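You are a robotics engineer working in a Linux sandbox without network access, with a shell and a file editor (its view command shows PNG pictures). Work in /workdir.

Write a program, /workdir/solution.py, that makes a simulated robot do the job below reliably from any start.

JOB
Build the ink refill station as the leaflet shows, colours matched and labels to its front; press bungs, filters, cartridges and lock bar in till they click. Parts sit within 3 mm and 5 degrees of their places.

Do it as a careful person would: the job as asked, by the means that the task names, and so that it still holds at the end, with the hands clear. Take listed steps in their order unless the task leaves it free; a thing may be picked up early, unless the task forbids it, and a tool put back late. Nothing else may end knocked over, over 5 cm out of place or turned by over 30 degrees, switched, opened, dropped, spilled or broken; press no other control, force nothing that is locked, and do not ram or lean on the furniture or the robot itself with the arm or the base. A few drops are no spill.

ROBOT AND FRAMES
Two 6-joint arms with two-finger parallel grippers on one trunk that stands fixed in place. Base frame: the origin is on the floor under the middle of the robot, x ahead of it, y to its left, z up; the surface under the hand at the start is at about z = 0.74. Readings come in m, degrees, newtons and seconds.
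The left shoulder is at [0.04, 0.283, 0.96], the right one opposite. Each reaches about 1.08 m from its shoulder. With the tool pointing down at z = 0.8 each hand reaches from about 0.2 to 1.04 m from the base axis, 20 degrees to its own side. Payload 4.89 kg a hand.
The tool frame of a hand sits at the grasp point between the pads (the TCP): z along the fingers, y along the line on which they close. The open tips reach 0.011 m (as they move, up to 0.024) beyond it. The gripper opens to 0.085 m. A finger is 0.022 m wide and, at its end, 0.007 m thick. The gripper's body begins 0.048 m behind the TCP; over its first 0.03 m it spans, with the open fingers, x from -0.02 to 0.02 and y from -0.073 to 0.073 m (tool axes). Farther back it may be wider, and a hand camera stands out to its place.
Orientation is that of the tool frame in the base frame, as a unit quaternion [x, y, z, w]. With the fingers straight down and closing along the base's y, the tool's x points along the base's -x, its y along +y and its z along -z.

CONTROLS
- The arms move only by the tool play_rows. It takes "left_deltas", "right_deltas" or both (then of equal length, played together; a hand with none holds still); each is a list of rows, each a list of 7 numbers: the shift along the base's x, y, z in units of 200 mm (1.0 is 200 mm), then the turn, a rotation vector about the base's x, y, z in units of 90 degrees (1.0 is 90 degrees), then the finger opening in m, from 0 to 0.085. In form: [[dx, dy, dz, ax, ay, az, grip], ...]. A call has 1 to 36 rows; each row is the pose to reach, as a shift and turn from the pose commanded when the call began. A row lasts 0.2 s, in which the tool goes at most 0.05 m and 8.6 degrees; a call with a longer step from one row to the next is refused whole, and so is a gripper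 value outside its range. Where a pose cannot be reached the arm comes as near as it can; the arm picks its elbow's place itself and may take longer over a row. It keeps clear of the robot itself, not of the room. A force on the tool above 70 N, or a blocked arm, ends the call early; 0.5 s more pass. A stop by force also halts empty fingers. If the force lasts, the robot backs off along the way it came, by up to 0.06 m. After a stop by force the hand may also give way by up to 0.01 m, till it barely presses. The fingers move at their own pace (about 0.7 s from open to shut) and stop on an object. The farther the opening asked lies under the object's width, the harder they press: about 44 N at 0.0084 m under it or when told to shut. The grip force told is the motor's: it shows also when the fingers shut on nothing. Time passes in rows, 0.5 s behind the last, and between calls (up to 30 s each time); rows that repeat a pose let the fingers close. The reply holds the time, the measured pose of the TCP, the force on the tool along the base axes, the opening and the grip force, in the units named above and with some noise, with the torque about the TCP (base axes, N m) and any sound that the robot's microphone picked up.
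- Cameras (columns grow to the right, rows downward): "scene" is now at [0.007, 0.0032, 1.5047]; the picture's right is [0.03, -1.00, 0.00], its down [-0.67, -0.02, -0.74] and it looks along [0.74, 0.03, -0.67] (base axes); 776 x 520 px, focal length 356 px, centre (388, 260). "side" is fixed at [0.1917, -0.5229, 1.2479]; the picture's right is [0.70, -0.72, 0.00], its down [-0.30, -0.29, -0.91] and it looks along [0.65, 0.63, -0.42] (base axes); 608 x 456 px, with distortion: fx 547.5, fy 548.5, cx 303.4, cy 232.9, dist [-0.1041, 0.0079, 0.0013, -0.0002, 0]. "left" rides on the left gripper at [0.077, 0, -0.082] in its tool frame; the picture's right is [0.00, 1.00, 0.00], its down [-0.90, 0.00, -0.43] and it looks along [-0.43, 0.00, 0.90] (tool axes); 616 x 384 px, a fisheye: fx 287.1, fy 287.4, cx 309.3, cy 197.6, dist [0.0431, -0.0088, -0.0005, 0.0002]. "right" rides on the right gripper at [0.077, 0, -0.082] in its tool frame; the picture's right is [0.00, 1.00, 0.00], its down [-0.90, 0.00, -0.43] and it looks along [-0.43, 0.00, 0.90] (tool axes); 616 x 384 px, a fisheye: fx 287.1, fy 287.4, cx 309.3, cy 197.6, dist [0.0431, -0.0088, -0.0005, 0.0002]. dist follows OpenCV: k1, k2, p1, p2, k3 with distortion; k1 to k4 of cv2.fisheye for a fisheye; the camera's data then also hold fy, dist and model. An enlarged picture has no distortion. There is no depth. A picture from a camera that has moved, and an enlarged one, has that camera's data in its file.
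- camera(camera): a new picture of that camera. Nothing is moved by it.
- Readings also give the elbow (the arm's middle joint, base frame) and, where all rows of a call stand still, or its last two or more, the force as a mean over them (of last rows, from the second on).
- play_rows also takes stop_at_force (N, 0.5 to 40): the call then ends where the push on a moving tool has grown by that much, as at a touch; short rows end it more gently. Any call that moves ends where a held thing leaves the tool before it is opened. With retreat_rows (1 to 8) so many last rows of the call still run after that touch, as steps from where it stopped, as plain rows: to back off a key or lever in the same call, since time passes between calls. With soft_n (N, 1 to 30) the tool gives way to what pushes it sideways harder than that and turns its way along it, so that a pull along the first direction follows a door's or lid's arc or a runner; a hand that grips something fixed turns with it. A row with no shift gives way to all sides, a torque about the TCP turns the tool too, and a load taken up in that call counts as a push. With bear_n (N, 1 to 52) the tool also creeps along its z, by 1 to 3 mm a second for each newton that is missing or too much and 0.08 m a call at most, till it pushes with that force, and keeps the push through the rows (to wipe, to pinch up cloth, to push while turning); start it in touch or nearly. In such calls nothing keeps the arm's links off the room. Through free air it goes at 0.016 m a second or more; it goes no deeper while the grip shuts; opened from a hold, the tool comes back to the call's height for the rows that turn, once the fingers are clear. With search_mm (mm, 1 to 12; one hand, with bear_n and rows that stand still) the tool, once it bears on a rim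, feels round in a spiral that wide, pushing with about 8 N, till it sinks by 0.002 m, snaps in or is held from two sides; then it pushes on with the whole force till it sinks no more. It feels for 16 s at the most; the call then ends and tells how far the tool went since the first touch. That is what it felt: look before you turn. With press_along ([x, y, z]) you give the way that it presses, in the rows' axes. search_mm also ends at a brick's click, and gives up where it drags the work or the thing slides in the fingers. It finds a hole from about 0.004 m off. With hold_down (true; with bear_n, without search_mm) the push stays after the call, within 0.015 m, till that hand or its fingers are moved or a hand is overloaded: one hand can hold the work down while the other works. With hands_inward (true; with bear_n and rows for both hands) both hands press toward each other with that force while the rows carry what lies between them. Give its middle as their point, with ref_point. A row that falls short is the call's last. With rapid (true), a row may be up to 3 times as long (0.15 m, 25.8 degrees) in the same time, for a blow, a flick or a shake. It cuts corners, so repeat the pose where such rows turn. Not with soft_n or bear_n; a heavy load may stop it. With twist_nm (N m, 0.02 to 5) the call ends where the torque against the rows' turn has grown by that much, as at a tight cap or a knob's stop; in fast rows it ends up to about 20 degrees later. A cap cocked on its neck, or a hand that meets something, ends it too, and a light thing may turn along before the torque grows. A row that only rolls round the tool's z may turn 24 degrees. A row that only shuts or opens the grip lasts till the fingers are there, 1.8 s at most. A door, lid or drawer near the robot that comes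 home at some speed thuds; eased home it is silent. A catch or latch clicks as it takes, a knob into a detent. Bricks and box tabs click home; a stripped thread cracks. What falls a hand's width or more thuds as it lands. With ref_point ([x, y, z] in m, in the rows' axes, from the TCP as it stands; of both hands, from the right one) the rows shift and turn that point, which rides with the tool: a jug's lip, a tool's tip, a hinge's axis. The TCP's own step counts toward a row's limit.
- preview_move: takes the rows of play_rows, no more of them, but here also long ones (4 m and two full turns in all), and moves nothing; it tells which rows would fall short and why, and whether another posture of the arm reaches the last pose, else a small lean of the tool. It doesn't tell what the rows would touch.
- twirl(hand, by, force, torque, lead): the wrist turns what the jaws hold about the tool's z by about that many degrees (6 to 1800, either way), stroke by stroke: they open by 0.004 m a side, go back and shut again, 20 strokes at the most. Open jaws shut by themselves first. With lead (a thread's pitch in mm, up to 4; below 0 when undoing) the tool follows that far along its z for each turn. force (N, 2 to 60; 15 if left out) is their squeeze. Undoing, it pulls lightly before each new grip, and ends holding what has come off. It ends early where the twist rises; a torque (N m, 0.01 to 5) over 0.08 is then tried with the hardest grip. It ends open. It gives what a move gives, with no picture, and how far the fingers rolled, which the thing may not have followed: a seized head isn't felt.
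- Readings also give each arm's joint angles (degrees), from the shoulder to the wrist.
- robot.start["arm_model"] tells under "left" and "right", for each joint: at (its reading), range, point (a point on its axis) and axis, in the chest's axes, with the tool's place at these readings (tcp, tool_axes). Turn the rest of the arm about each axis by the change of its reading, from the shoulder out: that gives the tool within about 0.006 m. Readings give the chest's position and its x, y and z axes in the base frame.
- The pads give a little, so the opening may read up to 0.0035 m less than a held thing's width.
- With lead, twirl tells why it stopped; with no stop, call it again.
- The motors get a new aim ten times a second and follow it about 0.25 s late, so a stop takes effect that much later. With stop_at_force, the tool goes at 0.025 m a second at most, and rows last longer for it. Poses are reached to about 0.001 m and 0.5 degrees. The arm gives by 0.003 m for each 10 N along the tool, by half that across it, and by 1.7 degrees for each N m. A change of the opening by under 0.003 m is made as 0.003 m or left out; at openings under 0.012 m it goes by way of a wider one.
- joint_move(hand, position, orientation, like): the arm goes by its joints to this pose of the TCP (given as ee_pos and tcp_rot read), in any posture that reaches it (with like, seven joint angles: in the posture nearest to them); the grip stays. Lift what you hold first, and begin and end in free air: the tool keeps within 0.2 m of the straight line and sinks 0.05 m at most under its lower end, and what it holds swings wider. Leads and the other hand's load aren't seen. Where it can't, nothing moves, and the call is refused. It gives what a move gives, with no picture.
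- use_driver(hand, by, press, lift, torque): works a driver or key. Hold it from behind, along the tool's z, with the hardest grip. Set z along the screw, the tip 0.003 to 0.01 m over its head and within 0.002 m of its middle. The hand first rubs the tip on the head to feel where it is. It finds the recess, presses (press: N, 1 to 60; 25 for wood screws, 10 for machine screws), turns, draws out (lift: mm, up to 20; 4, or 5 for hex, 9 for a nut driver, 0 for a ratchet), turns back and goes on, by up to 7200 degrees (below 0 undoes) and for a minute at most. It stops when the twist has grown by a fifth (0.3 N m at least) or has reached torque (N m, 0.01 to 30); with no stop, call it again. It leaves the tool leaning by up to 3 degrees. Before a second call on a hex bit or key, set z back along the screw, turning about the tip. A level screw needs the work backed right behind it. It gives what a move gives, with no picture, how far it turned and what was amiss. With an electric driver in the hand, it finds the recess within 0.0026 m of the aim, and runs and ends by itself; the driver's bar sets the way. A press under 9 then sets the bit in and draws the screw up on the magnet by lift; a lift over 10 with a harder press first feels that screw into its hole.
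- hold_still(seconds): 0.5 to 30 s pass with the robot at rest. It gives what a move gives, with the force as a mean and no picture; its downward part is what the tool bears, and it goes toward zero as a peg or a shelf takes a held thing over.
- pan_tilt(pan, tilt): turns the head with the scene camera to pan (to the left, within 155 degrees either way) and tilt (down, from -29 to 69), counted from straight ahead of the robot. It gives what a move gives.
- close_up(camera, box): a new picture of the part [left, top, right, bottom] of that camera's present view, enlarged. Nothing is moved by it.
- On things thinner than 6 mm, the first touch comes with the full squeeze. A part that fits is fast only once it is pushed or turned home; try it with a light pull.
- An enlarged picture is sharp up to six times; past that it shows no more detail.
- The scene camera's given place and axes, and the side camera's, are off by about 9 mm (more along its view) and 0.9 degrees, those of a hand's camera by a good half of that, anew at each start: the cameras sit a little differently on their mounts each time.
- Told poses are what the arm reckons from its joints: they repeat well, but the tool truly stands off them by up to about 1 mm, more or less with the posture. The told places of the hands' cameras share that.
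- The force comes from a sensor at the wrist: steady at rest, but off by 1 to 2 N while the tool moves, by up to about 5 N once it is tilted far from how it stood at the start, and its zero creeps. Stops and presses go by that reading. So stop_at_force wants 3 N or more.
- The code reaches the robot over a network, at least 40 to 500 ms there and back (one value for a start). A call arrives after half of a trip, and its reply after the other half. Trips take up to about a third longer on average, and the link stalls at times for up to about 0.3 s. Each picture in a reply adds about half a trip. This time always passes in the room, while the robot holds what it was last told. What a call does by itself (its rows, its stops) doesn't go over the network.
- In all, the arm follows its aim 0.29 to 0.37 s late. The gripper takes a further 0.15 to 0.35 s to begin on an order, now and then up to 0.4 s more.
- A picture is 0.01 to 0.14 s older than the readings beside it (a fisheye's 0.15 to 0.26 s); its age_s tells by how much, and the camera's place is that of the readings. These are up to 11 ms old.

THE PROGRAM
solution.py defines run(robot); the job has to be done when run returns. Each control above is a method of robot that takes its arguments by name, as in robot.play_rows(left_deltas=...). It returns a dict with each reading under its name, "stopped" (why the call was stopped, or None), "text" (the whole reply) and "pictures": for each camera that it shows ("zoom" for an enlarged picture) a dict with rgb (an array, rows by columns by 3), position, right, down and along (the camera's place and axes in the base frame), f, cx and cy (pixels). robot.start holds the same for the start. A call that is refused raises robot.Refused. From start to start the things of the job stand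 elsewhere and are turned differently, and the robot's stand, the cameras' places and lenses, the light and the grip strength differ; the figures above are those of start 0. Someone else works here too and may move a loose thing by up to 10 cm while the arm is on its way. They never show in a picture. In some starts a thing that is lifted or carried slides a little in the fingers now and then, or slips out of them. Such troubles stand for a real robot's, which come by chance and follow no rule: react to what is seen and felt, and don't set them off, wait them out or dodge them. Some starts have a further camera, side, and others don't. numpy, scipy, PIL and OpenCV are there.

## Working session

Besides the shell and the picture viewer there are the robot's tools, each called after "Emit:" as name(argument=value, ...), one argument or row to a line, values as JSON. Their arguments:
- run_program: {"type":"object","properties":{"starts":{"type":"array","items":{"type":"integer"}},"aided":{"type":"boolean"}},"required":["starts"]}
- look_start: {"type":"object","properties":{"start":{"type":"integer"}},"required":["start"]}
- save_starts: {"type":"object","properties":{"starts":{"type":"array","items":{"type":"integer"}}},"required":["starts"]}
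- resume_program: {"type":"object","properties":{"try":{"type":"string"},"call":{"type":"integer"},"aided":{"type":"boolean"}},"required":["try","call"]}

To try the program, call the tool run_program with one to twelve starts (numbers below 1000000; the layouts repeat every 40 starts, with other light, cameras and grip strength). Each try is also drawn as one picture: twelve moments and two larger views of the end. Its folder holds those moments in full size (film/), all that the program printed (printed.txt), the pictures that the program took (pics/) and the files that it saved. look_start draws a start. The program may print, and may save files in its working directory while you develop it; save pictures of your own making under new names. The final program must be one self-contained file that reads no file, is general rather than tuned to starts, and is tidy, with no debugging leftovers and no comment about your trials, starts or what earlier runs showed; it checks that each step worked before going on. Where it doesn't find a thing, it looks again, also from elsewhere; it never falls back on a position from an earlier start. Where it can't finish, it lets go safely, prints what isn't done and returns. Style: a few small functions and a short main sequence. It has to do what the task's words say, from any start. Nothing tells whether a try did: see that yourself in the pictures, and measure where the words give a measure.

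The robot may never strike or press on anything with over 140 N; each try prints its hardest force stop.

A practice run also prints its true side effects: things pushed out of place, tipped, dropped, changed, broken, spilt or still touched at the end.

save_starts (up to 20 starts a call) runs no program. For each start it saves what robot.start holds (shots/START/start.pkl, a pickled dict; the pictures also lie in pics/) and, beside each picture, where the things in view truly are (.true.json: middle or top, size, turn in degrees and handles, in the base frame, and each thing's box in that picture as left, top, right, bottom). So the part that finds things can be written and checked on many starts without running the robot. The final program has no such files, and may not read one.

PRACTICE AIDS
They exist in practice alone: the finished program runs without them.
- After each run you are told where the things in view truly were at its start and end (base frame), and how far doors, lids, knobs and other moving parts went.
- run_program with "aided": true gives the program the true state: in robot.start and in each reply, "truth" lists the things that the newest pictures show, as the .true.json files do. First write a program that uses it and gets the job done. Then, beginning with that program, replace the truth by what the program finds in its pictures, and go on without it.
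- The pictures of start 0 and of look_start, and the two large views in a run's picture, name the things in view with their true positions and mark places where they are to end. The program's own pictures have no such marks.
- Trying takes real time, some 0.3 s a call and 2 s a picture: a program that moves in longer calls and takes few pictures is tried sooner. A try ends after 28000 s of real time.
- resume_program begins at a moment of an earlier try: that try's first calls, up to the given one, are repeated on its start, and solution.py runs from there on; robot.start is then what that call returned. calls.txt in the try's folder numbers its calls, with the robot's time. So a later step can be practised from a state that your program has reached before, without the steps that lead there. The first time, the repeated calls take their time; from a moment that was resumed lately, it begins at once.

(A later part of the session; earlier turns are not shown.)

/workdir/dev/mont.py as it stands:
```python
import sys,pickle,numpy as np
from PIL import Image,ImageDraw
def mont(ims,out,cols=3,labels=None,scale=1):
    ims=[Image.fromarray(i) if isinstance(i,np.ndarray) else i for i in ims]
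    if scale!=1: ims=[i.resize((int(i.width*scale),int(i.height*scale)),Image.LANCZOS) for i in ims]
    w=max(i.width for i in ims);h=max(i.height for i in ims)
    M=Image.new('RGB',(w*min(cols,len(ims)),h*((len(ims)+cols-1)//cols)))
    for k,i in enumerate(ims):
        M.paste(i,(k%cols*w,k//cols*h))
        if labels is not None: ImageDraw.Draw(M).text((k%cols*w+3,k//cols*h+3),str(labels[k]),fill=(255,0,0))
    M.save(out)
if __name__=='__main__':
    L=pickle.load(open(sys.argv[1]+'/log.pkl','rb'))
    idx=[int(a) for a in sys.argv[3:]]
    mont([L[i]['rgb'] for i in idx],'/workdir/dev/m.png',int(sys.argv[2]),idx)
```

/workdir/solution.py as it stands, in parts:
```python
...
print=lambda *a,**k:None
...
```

Emit:
run_program(
  starts=[1,4,8,9,14,18,22,25,29,35,37,38],
)

```text
start 1: the program ran to its end; ended at 5 s after 6 calls; force stops 0; side effects: none; picture: runs/007_start1/film.png
truly, at the start (base frame, m): refill station base middle [0.947, 0.048, 0.779], turned -79.0 degrees; black ink tank middle [0.761, 0.236, 0.779], turned -104.0 degrees; cyan ink tank middle [0.745, 0.158, 0.779], turned -70.0 degrees; magenta ink tank middle [0.758, 0.377, 0.779], turned -93.0 degrees; yellow ink tank middle [0.85, 0.249, 0.779], turned -109.0 degrees; clear dust hood middle [0.962, 0.271, 0.772], turned -116.0 degrees; black rubber bung middle [0.899, -0.168, 0.758], turned -96.0 degrees; white air filter middle [0.938, -0.136, 0.76], turned -96.0 degrees; black refill cartridge middle [0.715, -0.113, 0.761], turned -113.0 degrees; cyan rubber bung middle [0.892, -0.24, 0.758], turned -96.0 degrees; white air filter middle [0.935, -0.172, 0.76], turned -96.0 degrees; cyan refill cartridge middle [0.722, -0.036, 0.761], turned -66.0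 degrees; magenta rubber bung middle [0.903, -0.132, 0.758], turned -96.0 degrees; white air filter middle [0.931, -0.207, 0.76], turned -96.0 degrees; magenta refill cartridge middle [0.831, -0.128, 0.761], turned -78.0 degrees; yellow rubber bung middle [0.895, -0.204, 0.758], turned -96.0 degrees
truly, at the end (base frame, m): refill station base middle [0.947, 0.048, 0.779], turned -79.0 degrees; black ink tank middle [0.761, 0.236, 0.779], turned -104.0 degrees; cyan ink tank middle [0.745, 0.158, 0.779], turned -70.0 degrees; magenta ink tank middle [0.758, 0.377, 0.779], turned -93.0 degrees; yellow ink tank middle [0.85, 0.249, 0.779], turned -109.0 degrees; clear dust hood middle [0.962, 0.271, 0.772], turned -116.0 degrees; black rubber bung middle [0.899, -0.168, 0.758], turned -96.0 degrees; white air filter middle [0.938, -0.136, 0.76], turned -96.0 degrees; black refill cartridge middle [0.715, -0.113, 0.761], turned -113.0 degrees; cyan rubber bung middle [0.892, -0.24, 0.758], turned -96.0 degrees; white air filter middle [0.935, -0.172, 0.76], turned -96.0 degrees; cyan refill cartridge middle [0.722, -0.036, 0.761], turned -66.0 degrees; magenta rubber bung middle [0.903, -0.132, 0.758], turned -96.0 degrees; white air filter middle [0.931, -0.207, 0.76], turned -96.0 degrees; magenta refill cartridge middle [0.831, -0.128, 0.761], turned -78.0 degrees; yellow rubber bung middle [0.895, -0.204, 0.758], turned -96.0 degrees

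start 4: the program ran to its end; ended at 4 s after 6 calls; force stops 0; side effects: none; picture: runs/007_start4/film.png
truly, at the start (base frame, m): refill station base middle [0.943, 0.045, 0.779], turned -96.0 degrees; black ink tank middle [0.734, 0.226, 0.779], turned -73.0 degrees; cyan ink tank middle [0.916, 0.181, 0.779], turned -89.0 degrees; magenta ink tank middle [0.872, 0.368, 0.779], turned -66.0 degrees; yellow ink tank middle [0.775, 0.294, 0.779], turned -49.0 degrees; clear dust hood middle [0.95, 0.344, 0.772], turned -91.0 degrees; black rubber bung middle [0.882, -0.132, 0.758], turned -92.0 degrees; white air filter middle [0.919, -0.098, 0.76], turned -92.0 degrees; black refill cartridge middle [0.869, -0.277, 0.761], turned -59.0 degrees; cyan rubber bung middle [0.879, -0.204, 0.758], turned -92.0 degrees; white air filter middle [0.918, -0.134, 0.76], turned -92.0 degrees; cyan refill cartridge middle [0.706, -0.032, 0.761], turned -73.0 degrees; magenta rubber bung middle [0.883, -0.096, 0.758], turned -92.0 degrees; white air filter middle [0.917, -0.17, 0.76], turned -92.0 degrees; magenta refill cartridge middle [0.747, -0.091, 0.761], turned -114.0 degrees; yellow rubber bung middle [0.881, -0.168, 0.758], turned -92.0 degrees
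truly, at the end (base frame, m): refill station base middle [0.943, 0.045, 0.779], turned -96.0 degrees; black ink tank middle [0.734, 0.226, 0.779], turned -73.0 degrees; cyan ink tank middle [0.916, 0.181, 0.779], turned -89.0 degrees; magenta ink tank middle [0.872, 0.368, 0.779], turned -66.0 degrees; yellow ink tank middle [0.775, 0.294, 0.779], turned -49.0 degrees; clear dust hood middle [0.95, 0.344, 0.772], turned -91.0 degrees; black rubber bung middle [0.882, -0.132, 0.758], turned -92.0 degrees; white air filter middle [0.919, -0.098, 0.76], turned -92.0 degrees; black refill cartridge middle [0.869, -0.277, 0.761], turned -59.0 degrees; cyan rubber bung middle [0.879, -0.204, 0.758], turned -92.0 degrees; white air filter middle [0.918, -0.134, 0.76], turned -92.0 degrees; cyan refill cartridge middle [0.706, -0.032, 0.761], turned -73.0 degrees; magenta rubber bung middle [0.883, -0.096, 0.758], turned -92.0 degrees; white air filter middle [0.917, -0.17, 0.76], turned -92.0 degrees; magenta refill cartridge middle [0.747, -0.091, 0.761], turned -114.0 degrees; yellow rubber bung middle [0.881, -0.168, 0.758], turned -92.0 degrees

start 8: the program ran to its end; ended at 5 s after 6 calls; force stops 0; side effects: none; picture: runs/007_start8/film.png
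truly, at the start (base frame, m): refill station base middle [0.9, 0.051, 0.779], turned -99.0 degrees; black ink tank middle [0.74, 0.22, 0.779], turned -96.0 degrees; cyan ink tank middle [0.837, 0.21, 0.779], turned -104.0 degrees; magenta ink tank middle [0.797, 0.418, 0.779], turned -84.0 degrees; yellow ink tank middle [0.742, 0.166, 0.779], turned -91.0 degrees; clear dust hood middle [0.967, 0.33, 0.772], turned -64.0 degrees; black rubber bung middle [0.895, -0.191, 0.758], turned -85.0 degrees; white air filter middle [0.928, -0.152, 0.76], turned -85.0 degrees; black refill cartridge middle [0.743, -0.175, 0.761], turned -101.0 degrees; cyan rubber bung middle [0.902, -0.263, 0.758], turned -85.0 degrees; white air filter middle [0.931, -0.188, 0.76], turned -85.0 degrees; cyan refill cartridge middle [0.708, -0.102, 0.761], turned -90.0 degrees; magenta rubber bung middle [0.892, -0.156, 0.758], turned -85.0 degrees; white air filter middle [0.934, -0.224, 0.76], turned -85.0 degrees; magenta refill cartridge middle [0.831, -0.132, 0.761], turned -70.0 degrees; yellow rubber bung middle [0.898, -0.227, 0.758], turned -85.0 degrees
truly, at the end (base frame, m): refill station base middle [0.9, 0.051, 0.779], turned -99.0 degrees; black ink tank middle [0.74, 0.22, 0.779], turned -96.0 degrees; cyan ink tank middle [0.837, 0.21, 0.779], turned -104.0 degrees; magenta ink tank middle [0.797, 0.418, 0.779], turned -84.0 degrees; yellow ink tank middle [0.742, 0.166, 0.779], turned -91.0 degrees; clear dust hood middle [0.967, 0.33, 0.772], turned -64.0 degrees; black rubber bung middle [0.895, -0.191, 0.758], turned -85.0 degrees; white air filter middle [0.928, -0.152, 0.76], turned -85.0 degrees; black refill cartridge middle [0.743, -0.175, 0.761], turned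 -101.0 degrees; cyan rubber bung middle [0.902, -0.263, 0.758], turned -85.0 degrees; white air filter middle [0.931, -0.188, 0.76], turned -85.0 degrees; cyan refill cartridge middle [0.708, -0.102, 0.761], turned -90.0 degrees; magenta rubber bung middle [0.892, -0.156, 0.758], turned -85.0 degrees; white air filter middle [0.934, -0.224, 0.76], turned -85.0 degrees; magenta refill cartridge middle [0.831, -0.132, 0.761], turned -70.0 degrees; yellow rubber bung middle [0.898, -0.227, 0.758], turned -85.0 degrees

start 9: the program ran to its end; ended at 7 s after 6 calls; force stops 0; side effects: none; picture: runs/007_start9/film.png
truly, at the start (base frame, m): refill station base middle [0.856, 0.072, 0.779], turned -98.0 degrees; black ink tank middle [0.767, 0.352, 0.779], turned -72.0 degrees; cyan ink tank middle [0.823, 0.22, 0.779], turned -85.0 degrees; magenta ink tank middle [0.787, 0.424, 0.779], turned -62.0 degrees; yellow ink tank middle [0.747, 0.225, 0.779], turned -107.0 degrees; clear dust hood middle [0.947, 0.28, 0.772], turned -72.0 degrees; black rubber bung middle [0.9, -0.134, 0.758], turned -87.0 degrees; white air filter middle [0.934, -0.096, 0.76], turned -87.0 degrees; black refill cartridge middle [0.748, -0.121, 0.761], turned -75.0 degrees; cyan rubber bung middle [0.904, -0.206, 0.758], turned -87.0 degrees; white air filter middle [0.936, -0.132, 0.76], turned -87.0 degrees; cyan refill cartridge middle [0.749, -0.077, 0.761], turned -80.0 degrees; magenta rubber bung middle [0.898, -0.098, 0.758], turned -87.0 degrees; white air filter middle [0.938, -0.168, 0.76], turned -87.0 degrees; magenta refill cartridge middle [0.82, -0.132, 0.761], turned -72.0 degrees; yellow rubber bung middle [0.902, -0.17, 0.758], turned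 -87.0 degrees
truly, at the end (base frame, m): refill station base middle [0.856, 0.072, 0.779], turned -98.0 degrees; black ink tank middle [0.767, 0.352, 0.779], turned -72.0 degrees; cyan ink tank middle [0.823, 0.22, 0.779], turned -85.0 degrees; magenta ink tank middle [0.787, 0.424, 0.779], turned -62.0 degrees; yellow ink tank middle [0.747, 0.225, 0.779], turned -107.0 degrees; clear dust hood middle [0.947, 0.28, 0.772], turned -72.0 degrees; black rubber bung middle [0.9, -0.134, 0.758], turned -87.0 degrees; white air filter middle [0.934, -0.096, 0.76], turned -87.0 degrees; black refill cartridge middle [0.748, -0.121, 0.761], turned -75.0 degrees; cyan rubber bung middle [0.904, -0.206, 0.758], turned -87.0 degrees; white air filter middle [0.936, -0.132, 0.76], turned -87.0 degrees; cyan refill cartridge middle [0.749, -0.077, 0.761], turned -80.0 degrees; magenta rubber bung middle [0.898, -0.098, 0.758], turned -87.0 degrees; white air filter middle [0.938, -0.168, 0.76], turned -87.0 degrees; magenta refill cartridge middle [0.82, -0.132, 0.761], turned -72.0 degrees; yellow rubber bung middle [0.902, -0.17, 0.758], turned -87.0 degrees

start 14: the program ran to its end; ended at 4 s after 6 calls; force stops 0; side effects: none; picture: runs/007_start14/film.png
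truly, at the start (base frame, m): refill station base middle [0.873, 0.038, 0.779], turned -88.0 degrees; black ink tank middle [0.762, 0.217, 0.779], turned -64.0 degrees; cyan ink tank middle [0.872, 0.212, 0.779], turned -63.0 degrees; magenta ink tank middle [0.855, 0.344, 0.779], turned -113.0 degrees; yellow ink tank middle [0.834, 0.274, 0.779], turned -83.0 degrees; clear dust hood middle [0.975, 0.306, 0.772], turned -105.0 degrees; black rubber bung middle [0.898, -0.164, 0.758], turned -93.0 degrees; white air filter middle [0.936, -0.13, 0.76], turned -93.0 degrees; black refill cartridge middle [0.941, -0.297, 0.761], turned -48.0 degrees; cyan rubber bung middle [0.895, -0.236, 0.758], turned -93.0 degrees; white air filter middle [0.934, -0.166, 0.76], turned -93.0 degrees; cyan refill cartridge middle [0.714, -0.078, 0.761], turned -125.0 degrees; magenta rubber bung middle [0.9, -0.128, 0.758], turned -93.0 degrees; white air filter middle [0.932, -0.202, 0.76], turned -93.0 degrees; magenta refill cartridge middle [0.8, -0.107, 0.761], turned -82.0 degrees; yellow rubber bung middle [0.896, -0.2, 0.758], turned -93.0 degrees
truly, at the end (base frame, m): refill station base middle [0.873, 0.038, 0.779], turned -88.0 degrees; black ink tank middle [0.762, 0.217, 0.779], turned -64.0 degrees; cyan ink tank middle [0.872, 0.212, 0.779], turned -63.0 degrees; magenta ink tank middle [0.855, 0.344, 0.779], turned -113.0 degrees; yellow ink tank middle [0.834, 0.274, 0.779], turned -83.0 degrees; clear dust hood middle [0.975, 0.306, 0.772], turned -105.0 degrees; black rubber bung middle [0.898, -0.164, 0.758], turned -93.0 degrees; white air filter middle [0.936, -0.13, 0.76], turned -93.0 degrees; black refill cartridge middle [0.941, -0.297, 0.761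], turned -48.0 degrees; cyan rubber bung middle [0.895, -0.236, 0.758], turned -93.0 degrees; white air filter middle [0.934, -0.166, 0.76], turned -93.0 degrees; cyan refill cartridge middle [0.714, -0.078, 0.761], turned -125.0 degrees; magenta rubber bung middle [0.9, -0.128, 0.758], turned -93.0 degrees; white air filter middle [0.932, -0.202, 0.76], turned -93.0 degrees; magenta refill cartridge middle [0.8, -0.107, 0.761], turned -82.0 degrees; yellow rubber bung middle [0.896, -0.2, 0.758], turned -93.0 degrees

start 18: the program ran to its end; ended at 5 s after 6 calls; force stops 0; side effects: none; picture: runs/007_start18/film.png
truly, at the start (base frame, m): refill station base middle [0.933, 0.059, 0.779], turned -68.0 degrees; black ink tank middle [0.747, 0.203, 0.779], turned -127.0 degrees; cyan ink tank middle [0.855, 0.214, 0.779], turned -84.0 degrees; magenta ink tank middle [0.776, 0.367, 0.779], turned -76.0 degrees; yellow ink tank middle [0.793, 0.305, 0.779], turned -74.0 degrees; clear dust hood middle [0.881, 0.334, 0.772], turned -86.0 degrees; black rubber bung middle [0.889, -0.181, 0.758], turned -80.0 degrees; white air filter middle [0.918, -0.14, 0.76], turned -80.0 degrees; black refill cartridge middle [0.737, -0.196, 0.761], turned -70.0 degrees; cyan rubber bung middle [0.901, -0.252, 0.758], turned -80.0 degrees; white air filter middle [0.924, -0.175, 0.76], turned -80.0 degrees; cyan refill cartridge middle [0.719, -0.079, 0.761], turned -119.0 degrees; magenta rubber bung middle [0.883, -0.146, 0.758], turned -80.0 degrees; white air filter middle [0.93, -0.211, 0.76], turned -80.0 degrees; magenta refill cartridge middle [0.761, -0.022, 0.761], turned -107.0 degrees; yellow rubber bung middle [0.895, -0.217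, 0.758], turned -80.0 degrees
truly, at the end (base frame, m): refill station base middle [0.933, 0.059, 0.779], turned -68.0 degrees; black ink tank middle [0.747, 0.203, 0.779], turned -127.0 degrees; cyan ink tank middle [0.855, 0.214, 0.779], turned -84.0 degrees; magenta ink tank middle [0.776, 0.367, 0.779], turned -76.0 degrees; yellow ink tank middle [0.793, 0.305, 0.779], turned -74.0 degrees; clear dust hood middle [0.881, 0.334, 0.772], turned -86.0 degrees; black rubber bung middle [0.889, -0.181, 0.758], turned -80.0 degrees; white air filter middle [0.918, -0.14, 0.76], turned -80.0 degrees; black refill cartridge middle [0.737, -0.196, 0.761], turned -70.0 degrees; cyan rubber bung middle [0.901, -0.252, 0.758], turned -80.0 degrees; white air filter middle [0.924, -0.175, 0.76], turned -80.0 degrees; cyan refill cartridge middle [0.719, -0.079, 0.761], turned -119.0 degrees; magenta rubber bung middle [0.883, -0.146, 0.758], turned -80.0 degrees; white air filter middle [0.93, -0.211, 0.76], turned -80.0 degrees; magenta refill cartridge middle [0.761, -0.022, 0.761], turned -107.0 degrees; yellow rubber bung middle [0.895, -0.217, 0.758], turned -80.0 degrees

start 22: the program ran to its end; ended at 4 s after 6 calls; force stops 0; side effects: none; picture: runs/007_start22/film.png
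truly, at the start (base frame, m): refill station base middle [0.909, 0.048, 0.779], turned -84.0 degrees; black ink tank middle [0.764, 0.277, 0.779], turned -103.0 degrees; cyan ink tank middle [0.741, 0.1, 0.779], turned -54.0 degrees; magenta ink tank middle [0.765, 0.4, 0.779], turned -116.0 degrees; yellow ink tank middle [0.87, 0.208, 0.779], turned -51.0 degrees; clear dust hood middle [0.959, 0.29, 0.772], turned -85.0 degrees; black rubber bung middle [0.899, -0.193, 0.758], turned -93.0 degrees; white air filter middle [0.937, -0.158, 0.76], turned -93.0 degrees; black refill cartridge middle [0.757, -0.119, 0.761], turned -51.0 degrees; cyan rubber bung middle [0.896, -0.265, 0.758], turned -93.0 degrees; white air filter middle [0.935, -0.194, 0.76], turned -93.0 degrees; cyan refill cartridge middle [0.738, -0.047, 0.761], turned -88.0 degrees; magenta rubber bung middle [0.901, -0.157, 0.758], turned -93.0 degrees; white air filter middle [0.934, -0.23, 0.76], turned -93.0 degrees; magenta refill cartridge middle [0.938, -0.088, 0.761], turned -109.0 degrees; yellow rubber bung middle [0.898, -0.229, 0.758], turned -93.0 degrees
truly, at the end (base frame, m): refill station base middle [0.909, 0.048, 0.779], turned -84.0 degrees; black ink tank middle [0.764, 0.277, 0.779], turned -103.0 degrees; cyan ink tank middle [0.741, 0.1, 0.779], turned -54.0 degrees; magenta ink tank middle [0.765, 0.4, 0.779], turned -116.0 degrees; yellow ink tank middle [0.87, 0.208, 0.779], turned -51.0 degrees; clear dust hood middle [0.959, 0.29, 0.772], turned -85.0 degrees; black rubber bung middle [0.899, -0.193, 0.758], turned -93.0 degrees; white air filter middle [0.937, -0.158, 0.76], turned -93.0 degrees; black refill cartridge middle [0.757, -0.119, 0.761], turned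 -51.0 degrees; cyan rubber bung middle [0.896, -0.265, 0.758], turned -93.0 degrees; white air filter middle [0.935, -0.194, 0.76], turned -93.0 degrees; cyan refill cartridge middle [0.738, -0.047, 0.761], turned -88.0 degrees; magenta rubber bung middle [0.901, -0.157, 0.758], turned -93.0 degrees; white air filter middle [0.934, -0.23, 0.76], turned -93.0 degrees; magenta refill cartridge middle [0.938, -0.088, 0.761], turned -109.0 degrees; yellow rubber bung middle [0.898, -0.229, 0.758], turned -93.0 degrees

start 25: the program ran to its end; ended at 6 s after 6 calls; force stops 0; side effects: none; picture: runs/007_start25/film.png
truly, at the start (base frame, m): refill station base middle [0.856, 0.046, 0.779], turned -99.0 degrees; black ink tank middle [0.747, 0.237, 0.779], turned -80.0 degrees; cyan ink tank middle [0.705, 0.118, 0.779], turned -102.0 degrees; magenta ink tank middle [0.787, 0.425, 0.779], turned -110.0 degrees; yellow ink tank middle [0.876, 0.242, 0.779], turned -69.0 degrees; clear dust hood middle [0.971, 0.303, 0.772], turned -101.0 degrees; black rubber bung middle [0.905, -0.171, 0.758], turned -90.0 degrees; white air filter middle [0.941, -0.135, 0.76], turned -90.0 degrees; black refill cartridge middle [0.778, -0.264, 0.761], turned -64.0 degrees; cyan rubber bung middle [0.905, -0.243, 0.758], turned -90.0 degrees; white air filter middle [0.941, -0.171, 0.76], turned -90.0 degrees; cyan refill cartridge middle [0.842, -0.143, 0.761], turned -60.0 degrees; magenta rubber bung middle [0.905, -0.135, 0.758], turned -90.0 degrees; white air filter middle [0.941, -0.207, 0.76], turned -90.0 degrees; magenta refill cartridge middle [0.685, 0.031, 0.761], turned -64.0 degrees; yellow rubber bung middle [0.905, -0.207, 0.758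], turned -90.0 degrees
truly, at the end (base frame, m): refill station base middle [0.856, 0.046, 0.779], turned -99.0 degrees; black ink tank middle [0.747, 0.237, 0.779], turned -80.0 degrees; cyan ink tank middle [0.705, 0.118, 0.779], turned -102.0 degrees; magenta ink tank middle [0.787, 0.425, 0.779], turned -110.0 degrees; yellow ink tank middle [0.876, 0.242, 0.779], turned -69.0 degrees; clear dust hood middle [0.971, 0.303, 0.772], turned -101.0 degrees; black rubber bung middle [0.905, -0.171, 0.758], turned -90.0 degrees; white air filter middle [0.941, -0.135, 0.76], turned -90.0 degrees; black refill cartridge middle [0.778, -0.264, 0.761], turned -64.0 degrees; cyan rubber bung middle [0.905, -0.243, 0.758], turned -90.0 degrees; white air filter middle [0.941, -0.171, 0.76], turned -90.0 degrees; cyan refill cartridge middle [0.842, -0.143, 0.761], turned -60.0 degrees; magenta rubber bung middle [0.905, -0.135, 0.758], turned -90.0 degrees; white air filter middle [0.941, -0.207, 0.76], turned -90.0 degrees; magenta refill cartridge middle [0.685, 0.031, 0.761], turned -64.0 degrees; yellow rubber bung middle [0.905, -0.207, 0.758], turned -90.0 degrees

start 29: the program ran to its end; ended at 7 s after 6 calls; force stops 0; side effects: none; picture: runs/007_start29/film.png
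truly, at the start (base frame, m): refill station base middle [0.916, 0.06, 0.779], turned -79.0 degrees; black ink tank middle [0.763, 0.331, 0.779], turned -84.0 degrees; cyan ink tank middle [0.755, 0.195, 0.779], turned -72.0 degrees; magenta ink tank middle [0.729, 0.267, 0.779], turned -86.0 degrees; yellow ink tank middle [0.859, 0.307, 0.779], turned -80.0 degrees; clear dust hood middle [0.978, 0.341, 0.772], turned -93.0 degrees; black rubber bung middle [0.903, -0.175, 0.758], turned -85.0 degrees; white air filter middle [0.936, -0.136, 0.76], turned -85.0 degrees; black refill cartridge middle [0.717, -0.238, 0.761], turned -54.0 degrees; cyan rubber bung middle [0.909, -0.247, 0.758], turned -85.0 degrees; white air filter middle [0.939, -0.172, 0.76], turned -85.0 degrees; cyan refill cartridge middle [0.716, -0.056, 0.761], turned -80.0 degrees; magenta rubber bung middle [0.9, -0.139, 0.758], turned -85.0 degrees; white air filter middle [0.942, -0.208, 0.76], turned -85.0 degrees; magenta refill cartridge middle [0.739, -0.006, 0.761], turned -66.0 degrees; yellow rubber bung middle [0.906, -0.211, 0.758], turned -85.0 degrees
truly, at the end (base frame, m): refill station base middle [0.916, 0.06, 0.779], turned -79.0 degrees; black ink tank middle [0.763, 0.331, 0.779], turned -84.0 degrees; cyan ink tank middle [0.755, 0.195, 0.779], turned -72.0 degrees; magenta ink tank middle [0.729, 0.267, 0.779], turned -86.0 degrees; yellow ink tank middle [0.859, 0.307, 0.779], turned -80.0 degrees; clear dust hood middle [0.978, 0.341, 0.772], turned -93.0 degrees; black rubber bung middle [0.903, -0.175, 0.758], turned -85.0 degrees; white air filter middle [0.936, -0.136, 0.76], turned -85.0 degrees; black refill cartridge middle [0.717, -0.238, 0.761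], turned -54.0 degrees; cyan rubber bung middle [0.909, -0.247, 0.758], turned -85.0 degrees; white air filter middle [0.939, -0.172, 0.76], turned -85.0 degrees; cyan refill cartridge middle [0.716, -0.056, 0.761], turned -80.0 degrees; magenta rubber bung middle [0.9, -0.139, 0.758], turned -85.0 degrees; white air filter middle [0.942, -0.208, 0.76], turned -85.0 degrees; magenta refill cartridge middle [0.739, -0.006, 0.761], turned -66.0 degrees; yellow rubber bung middle [0.906, -0.211, 0.758], turned -85.0 degrees

start 35: the program ran to its end; ended at 4 s after 6 calls; force stops 0; side effects: none; picture: runs/007_start35/film.png
truly, at the start (base frame, m): refill station base middle [0.877, 0.065, 0.779], turned -85.0 degrees; black ink tank middle [0.763, 0.239, 0.779], turned -115.0 degrees; cyan ink tank middle [0.732, 0.112, 0.779], turned -77.0 degrees; magenta ink tank middle [0.708, 0.312, 0.779], turned -101.0 degrees; yellow ink tank middle [0.856, 0.266, 0.779], turned -88.0 degrees; clear dust hood middle [0.98, 0.275, 0.772], turned -85.0 degrees; black rubber bung middle [0.886, -0.191, 0.758], turned -76.0 degrees; white air filter middle [0.912, -0.147, 0.76], turned -76.0 degrees; black refill cartridge middle [0.783, -0.271, 0.761], turned -89.0 degrees; cyan rubber bung middle [0.904, -0.26, 0.758], turned -76.0 degrees; white air filter middle [0.921, -0.182, 0.76], turned -76.0 degrees; cyan refill cartridge middle [0.809, -0.142, 0.761], turned -70.0 degrees; magenta rubber bung middle [0.877, -0.156, 0.758], turned -76.0 degrees; white air filter middle [0.93, -0.216, 0.76], turned -76.0 degrees; magenta refill cartridge middle [0.706, -0.029, 0.761], turned -67.0 degrees; yellow rubber bung middle [0.895, -0.225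, 0.758], turned -76.0 degrees
truly, at the end (base frame, m): refill station base middle [0.877, 0.065, 0.779], turned -85.0 degrees; black ink tank middle [0.763, 0.239, 0.779], turned -115.0 degrees; cyan ink tank middle [0.732, 0.112, 0.779], turned -77.0 degrees; magenta ink tank middle [0.708, 0.312, 0.779], turned -101.0 degrees; yellow ink tank middle [0.856, 0.266, 0.779], turned -88.0 degrees; clear dust hood middle [0.98, 0.275, 0.772], turned -85.0 degrees; black rubber bung middle [0.886, -0.191, 0.758], turned -76.0 degrees; white air filter middle [0.912, -0.147, 0.76], turned -76.0 degrees; black refill cartridge middle [0.783, -0.271, 0.761], turned -89.0 degrees; cyan rubber bung middle [0.904, -0.26, 0.758], turned -76.0 degrees; white air filter middle [0.921, -0.182, 0.76], turned -76.0 degrees; cyan refill cartridge middle [0.809, -0.142, 0.761], turned -70.0 degrees; magenta rubber bung middle [0.877, -0.156, 0.758], turned -76.0 degrees; white air filter middle [0.93, -0.216, 0.76], turned -76.0 degrees; magenta refill cartridge middle [0.706, -0.029, 0.761], turned -67.0 degrees; yellow rubber bung middle [0.895, -0.225, 0.758], turned -76.0 degrees

start 37: the program ran to its end; ended at 7 s after 6 calls; force stops 0; side effects: none; picture: runs/007_start37/film.png
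truly, at the start (base frame, m): refill station base middle [0.954, 0.064, 0.779], turned -110.0 degrees; black ink tank middle [0.715, 0.241, 0.779], turned -133.0 degrees; cyan ink tank middle [0.799, 0.142, 0.779], turned -74.0 degrees; magenta ink tank middle [0.82, 0.42, 0.779], turned -103.0 degrees; yellow ink tank middle [0.728, 0.156, 0.779], turned -96.0 degrees; clear dust hood middle [0.926, 0.322, 0.772], turned -105.0 degrees; black rubber bung middle [0.899, -0.188, 0.758], turned -92.0 degrees; white air filter middle [0.936, -0.154, 0.76], turned -92.0 degrees; black refill cartridge middle [0.74, -0.13, 0.761], turned -117.0 degrees; cyan rubber bung middle [0.896, -0.26, 0.758], turned -92.0 degrees; white air filter middle [0.935, -0.19, 0.76], turned -92.0 degrees; cyan refill cartridge middle [0.883, -0.099, 0.761], turned -114.0 degrees; magenta rubber bung middle [0.9, -0.152, 0.758], turned -92.0 degrees; white air filter middle [0.933, -0.226, 0.76], turned -92.0 degrees; magenta refill cartridge middle [0.718, -0.013, 0.761], turned -97.0 degrees; yellow rubber bung middle [0.897, -0.224, 0.758], turned -92.0 degrees
truly, at the end (base frame, m): refill station base middle [0.954, 0.064, 0.779], turned -110.0 degrees; black ink tank middle [0.715, 0.241, 0.779], turned -133.0 degrees; cyan ink tank middle [0.799, 0.142, 0.779], turned -74.0 degrees; magenta ink tank middle [0.82, 0.42, 0.779], turned -103.0 degrees; yellow ink tank middle [0.728, 0.156, 0.779], turned -96.0 degrees; clear dust hood middle [0.926, 0.322, 0.772], turned -105.0 degrees; black rubber bung middle [0.899, -0.188, 0.758], turned -92.0 degrees; white air filter middle [0.936, -0.154, 0.76], turned -92.0 degrees; black refill cartridge middle [0.74, -0.13, 0.761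], turned -117.0 degrees; cyan rubber bung middle [0.896, -0.26, 0.758], turned -92.0 degrees; white air filter middle [0.935, -0.19, 0.76], turned -92.0 degrees; cyan refill cartridge middle [0.883, -0.099, 0.761], turned -114.0 degrees; magenta rubber bung middle [0.9, -0.152, 0.758], turned -92.0 degrees; white air filter middle [0.933, -0.226, 0.76], turned -92.0 degrees; magenta refill cartridge middle [0.718, -0.013, 0.761], turned -97.0 degrees; yellow rubber bung middle [0.897, -0.224, 0.758], turned -92.0 degrees

start 38: the program ran to its end; ended at 5 s after 6 calls; force stops 0; side effects: none; picture: runs/007_start38/film.png
truly, at the start (base frame, m): refill station base middle [0.864, 0.07, 0.779], turned -85.0 degrees; black ink tank middle [0.852, 0.324, 0.779], turned -92.0 degrees; cyan ink tank middle [0.833, 0.215, 0.779], turned -52.0 degrees; magenta ink tank middle [0.774, 0.279, 0.779], turned -101.0 degrees; yellow ink tank middle [0.845, 0.277, 0.779], turned -85.0 degrees; clear dust hood middle [0.949, 0.334, 0.772], turned -85.0 degrees; black rubber bung middle [0.892, -0.143, 0.758], turned -88.0 degrees; white air filter middle [0.927, -0.105, 0.76], turned -88.0 degrees; black refill cartridge middle [0.689, -0.147, 0.761], turned -92.0 degrees; cyan rubber bung middle [0.895, -0.215, 0.758], turned -88.0 degrees; white air filter middle [0.928, -0.141, 0.76], turned -88.0 degrees; cyan refill cartridge middle [0.726, -0.086, 0.761], turned -112.0 degrees; magenta rubber bung middle [0.891, -0.107, 0.758], turned -88.0 degrees; white air filter middle [0.929, -0.177, 0.76], turned -88.0 degrees; magenta refill cartridge middle [0.724, 0.016, 0.761], turned -118.0 degrees; yellow rubber bung middle [0.893, -0.179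, 0.758], turned -88.0 degrees
truly, at the end (base frame, m): refill station base middle [0.864, 0.07, 0.779], turned -85.0 degrees; black ink tank middle [0.852, 0.324, 0.779], turned -92.0 degrees; cyan ink tank middle [0.833, 0.215, 0.779], turned -52.0 degrees; magenta ink tank middle [0.774, 0.279, 0.779], turned -101.0 degrees; yellow ink tank middle [0.845, 0.277, 0.779], turned -85.0 degrees; clear dust hood middle [0.949, 0.334, 0.772], turned -85.0 degrees; black rubber bung middle [0.892, -0.143, 0.758], turned -88.0 degrees; white air filter middle [0.927, -0.105, 0.76], turned -88.0 degrees; black refill cartridge middle [0.689, -0.147, 0.761], turned -92.0 degrees; cyan rubber bung middle [0.895, -0.215, 0.758], turned -88.0 degrees; white air filter middle [0.928, -0.141, 0.76], turned -88.0 degrees; cyan refill cartridge middle [0.726, -0.086, 0.761], turned -112.0 degrees; magenta rubber bung middle [0.891, -0.107, 0.758], turned -88.0 degrees; white air filter middle [0.929, -0.177, 0.76], turned -88.0 degrees; magenta refill cartridge middle [0.724, 0.016, 0.761], turned -118.0 degrees; yellow rubber bung middle [0.893, -0.179, 0.758], turned -88.0 degrees
```

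```bash
cd /workdir; ls runs; python3 - <<'E'
import sys,glob; sys.path.insert(0,'dev')
from mont import *
ims=[];lab=[]
for d in sorted(glob.glob('runs/*'))[-12:]:
    L=pickle.load(open(d+'/log.pkl','rb'))
    ims+=[L[1]['rgb'][100:520],L[3]['rgb'][100:520]];lab+=[d,d]
print(L[1]['f'],L[1]['cx'],L[1]['cy'])
mont(ims,'dev/m.png',4,lab,0.7)
E
```

```text
003_start0
004_start0
005_start33
006_start33
007_start1
007_start14
007_start18
007_start22
007_start25
007_start29
007_start35
007_start37
007_start38
007_start4
007_start8
007_start9
288.4 306.2 414.8
```

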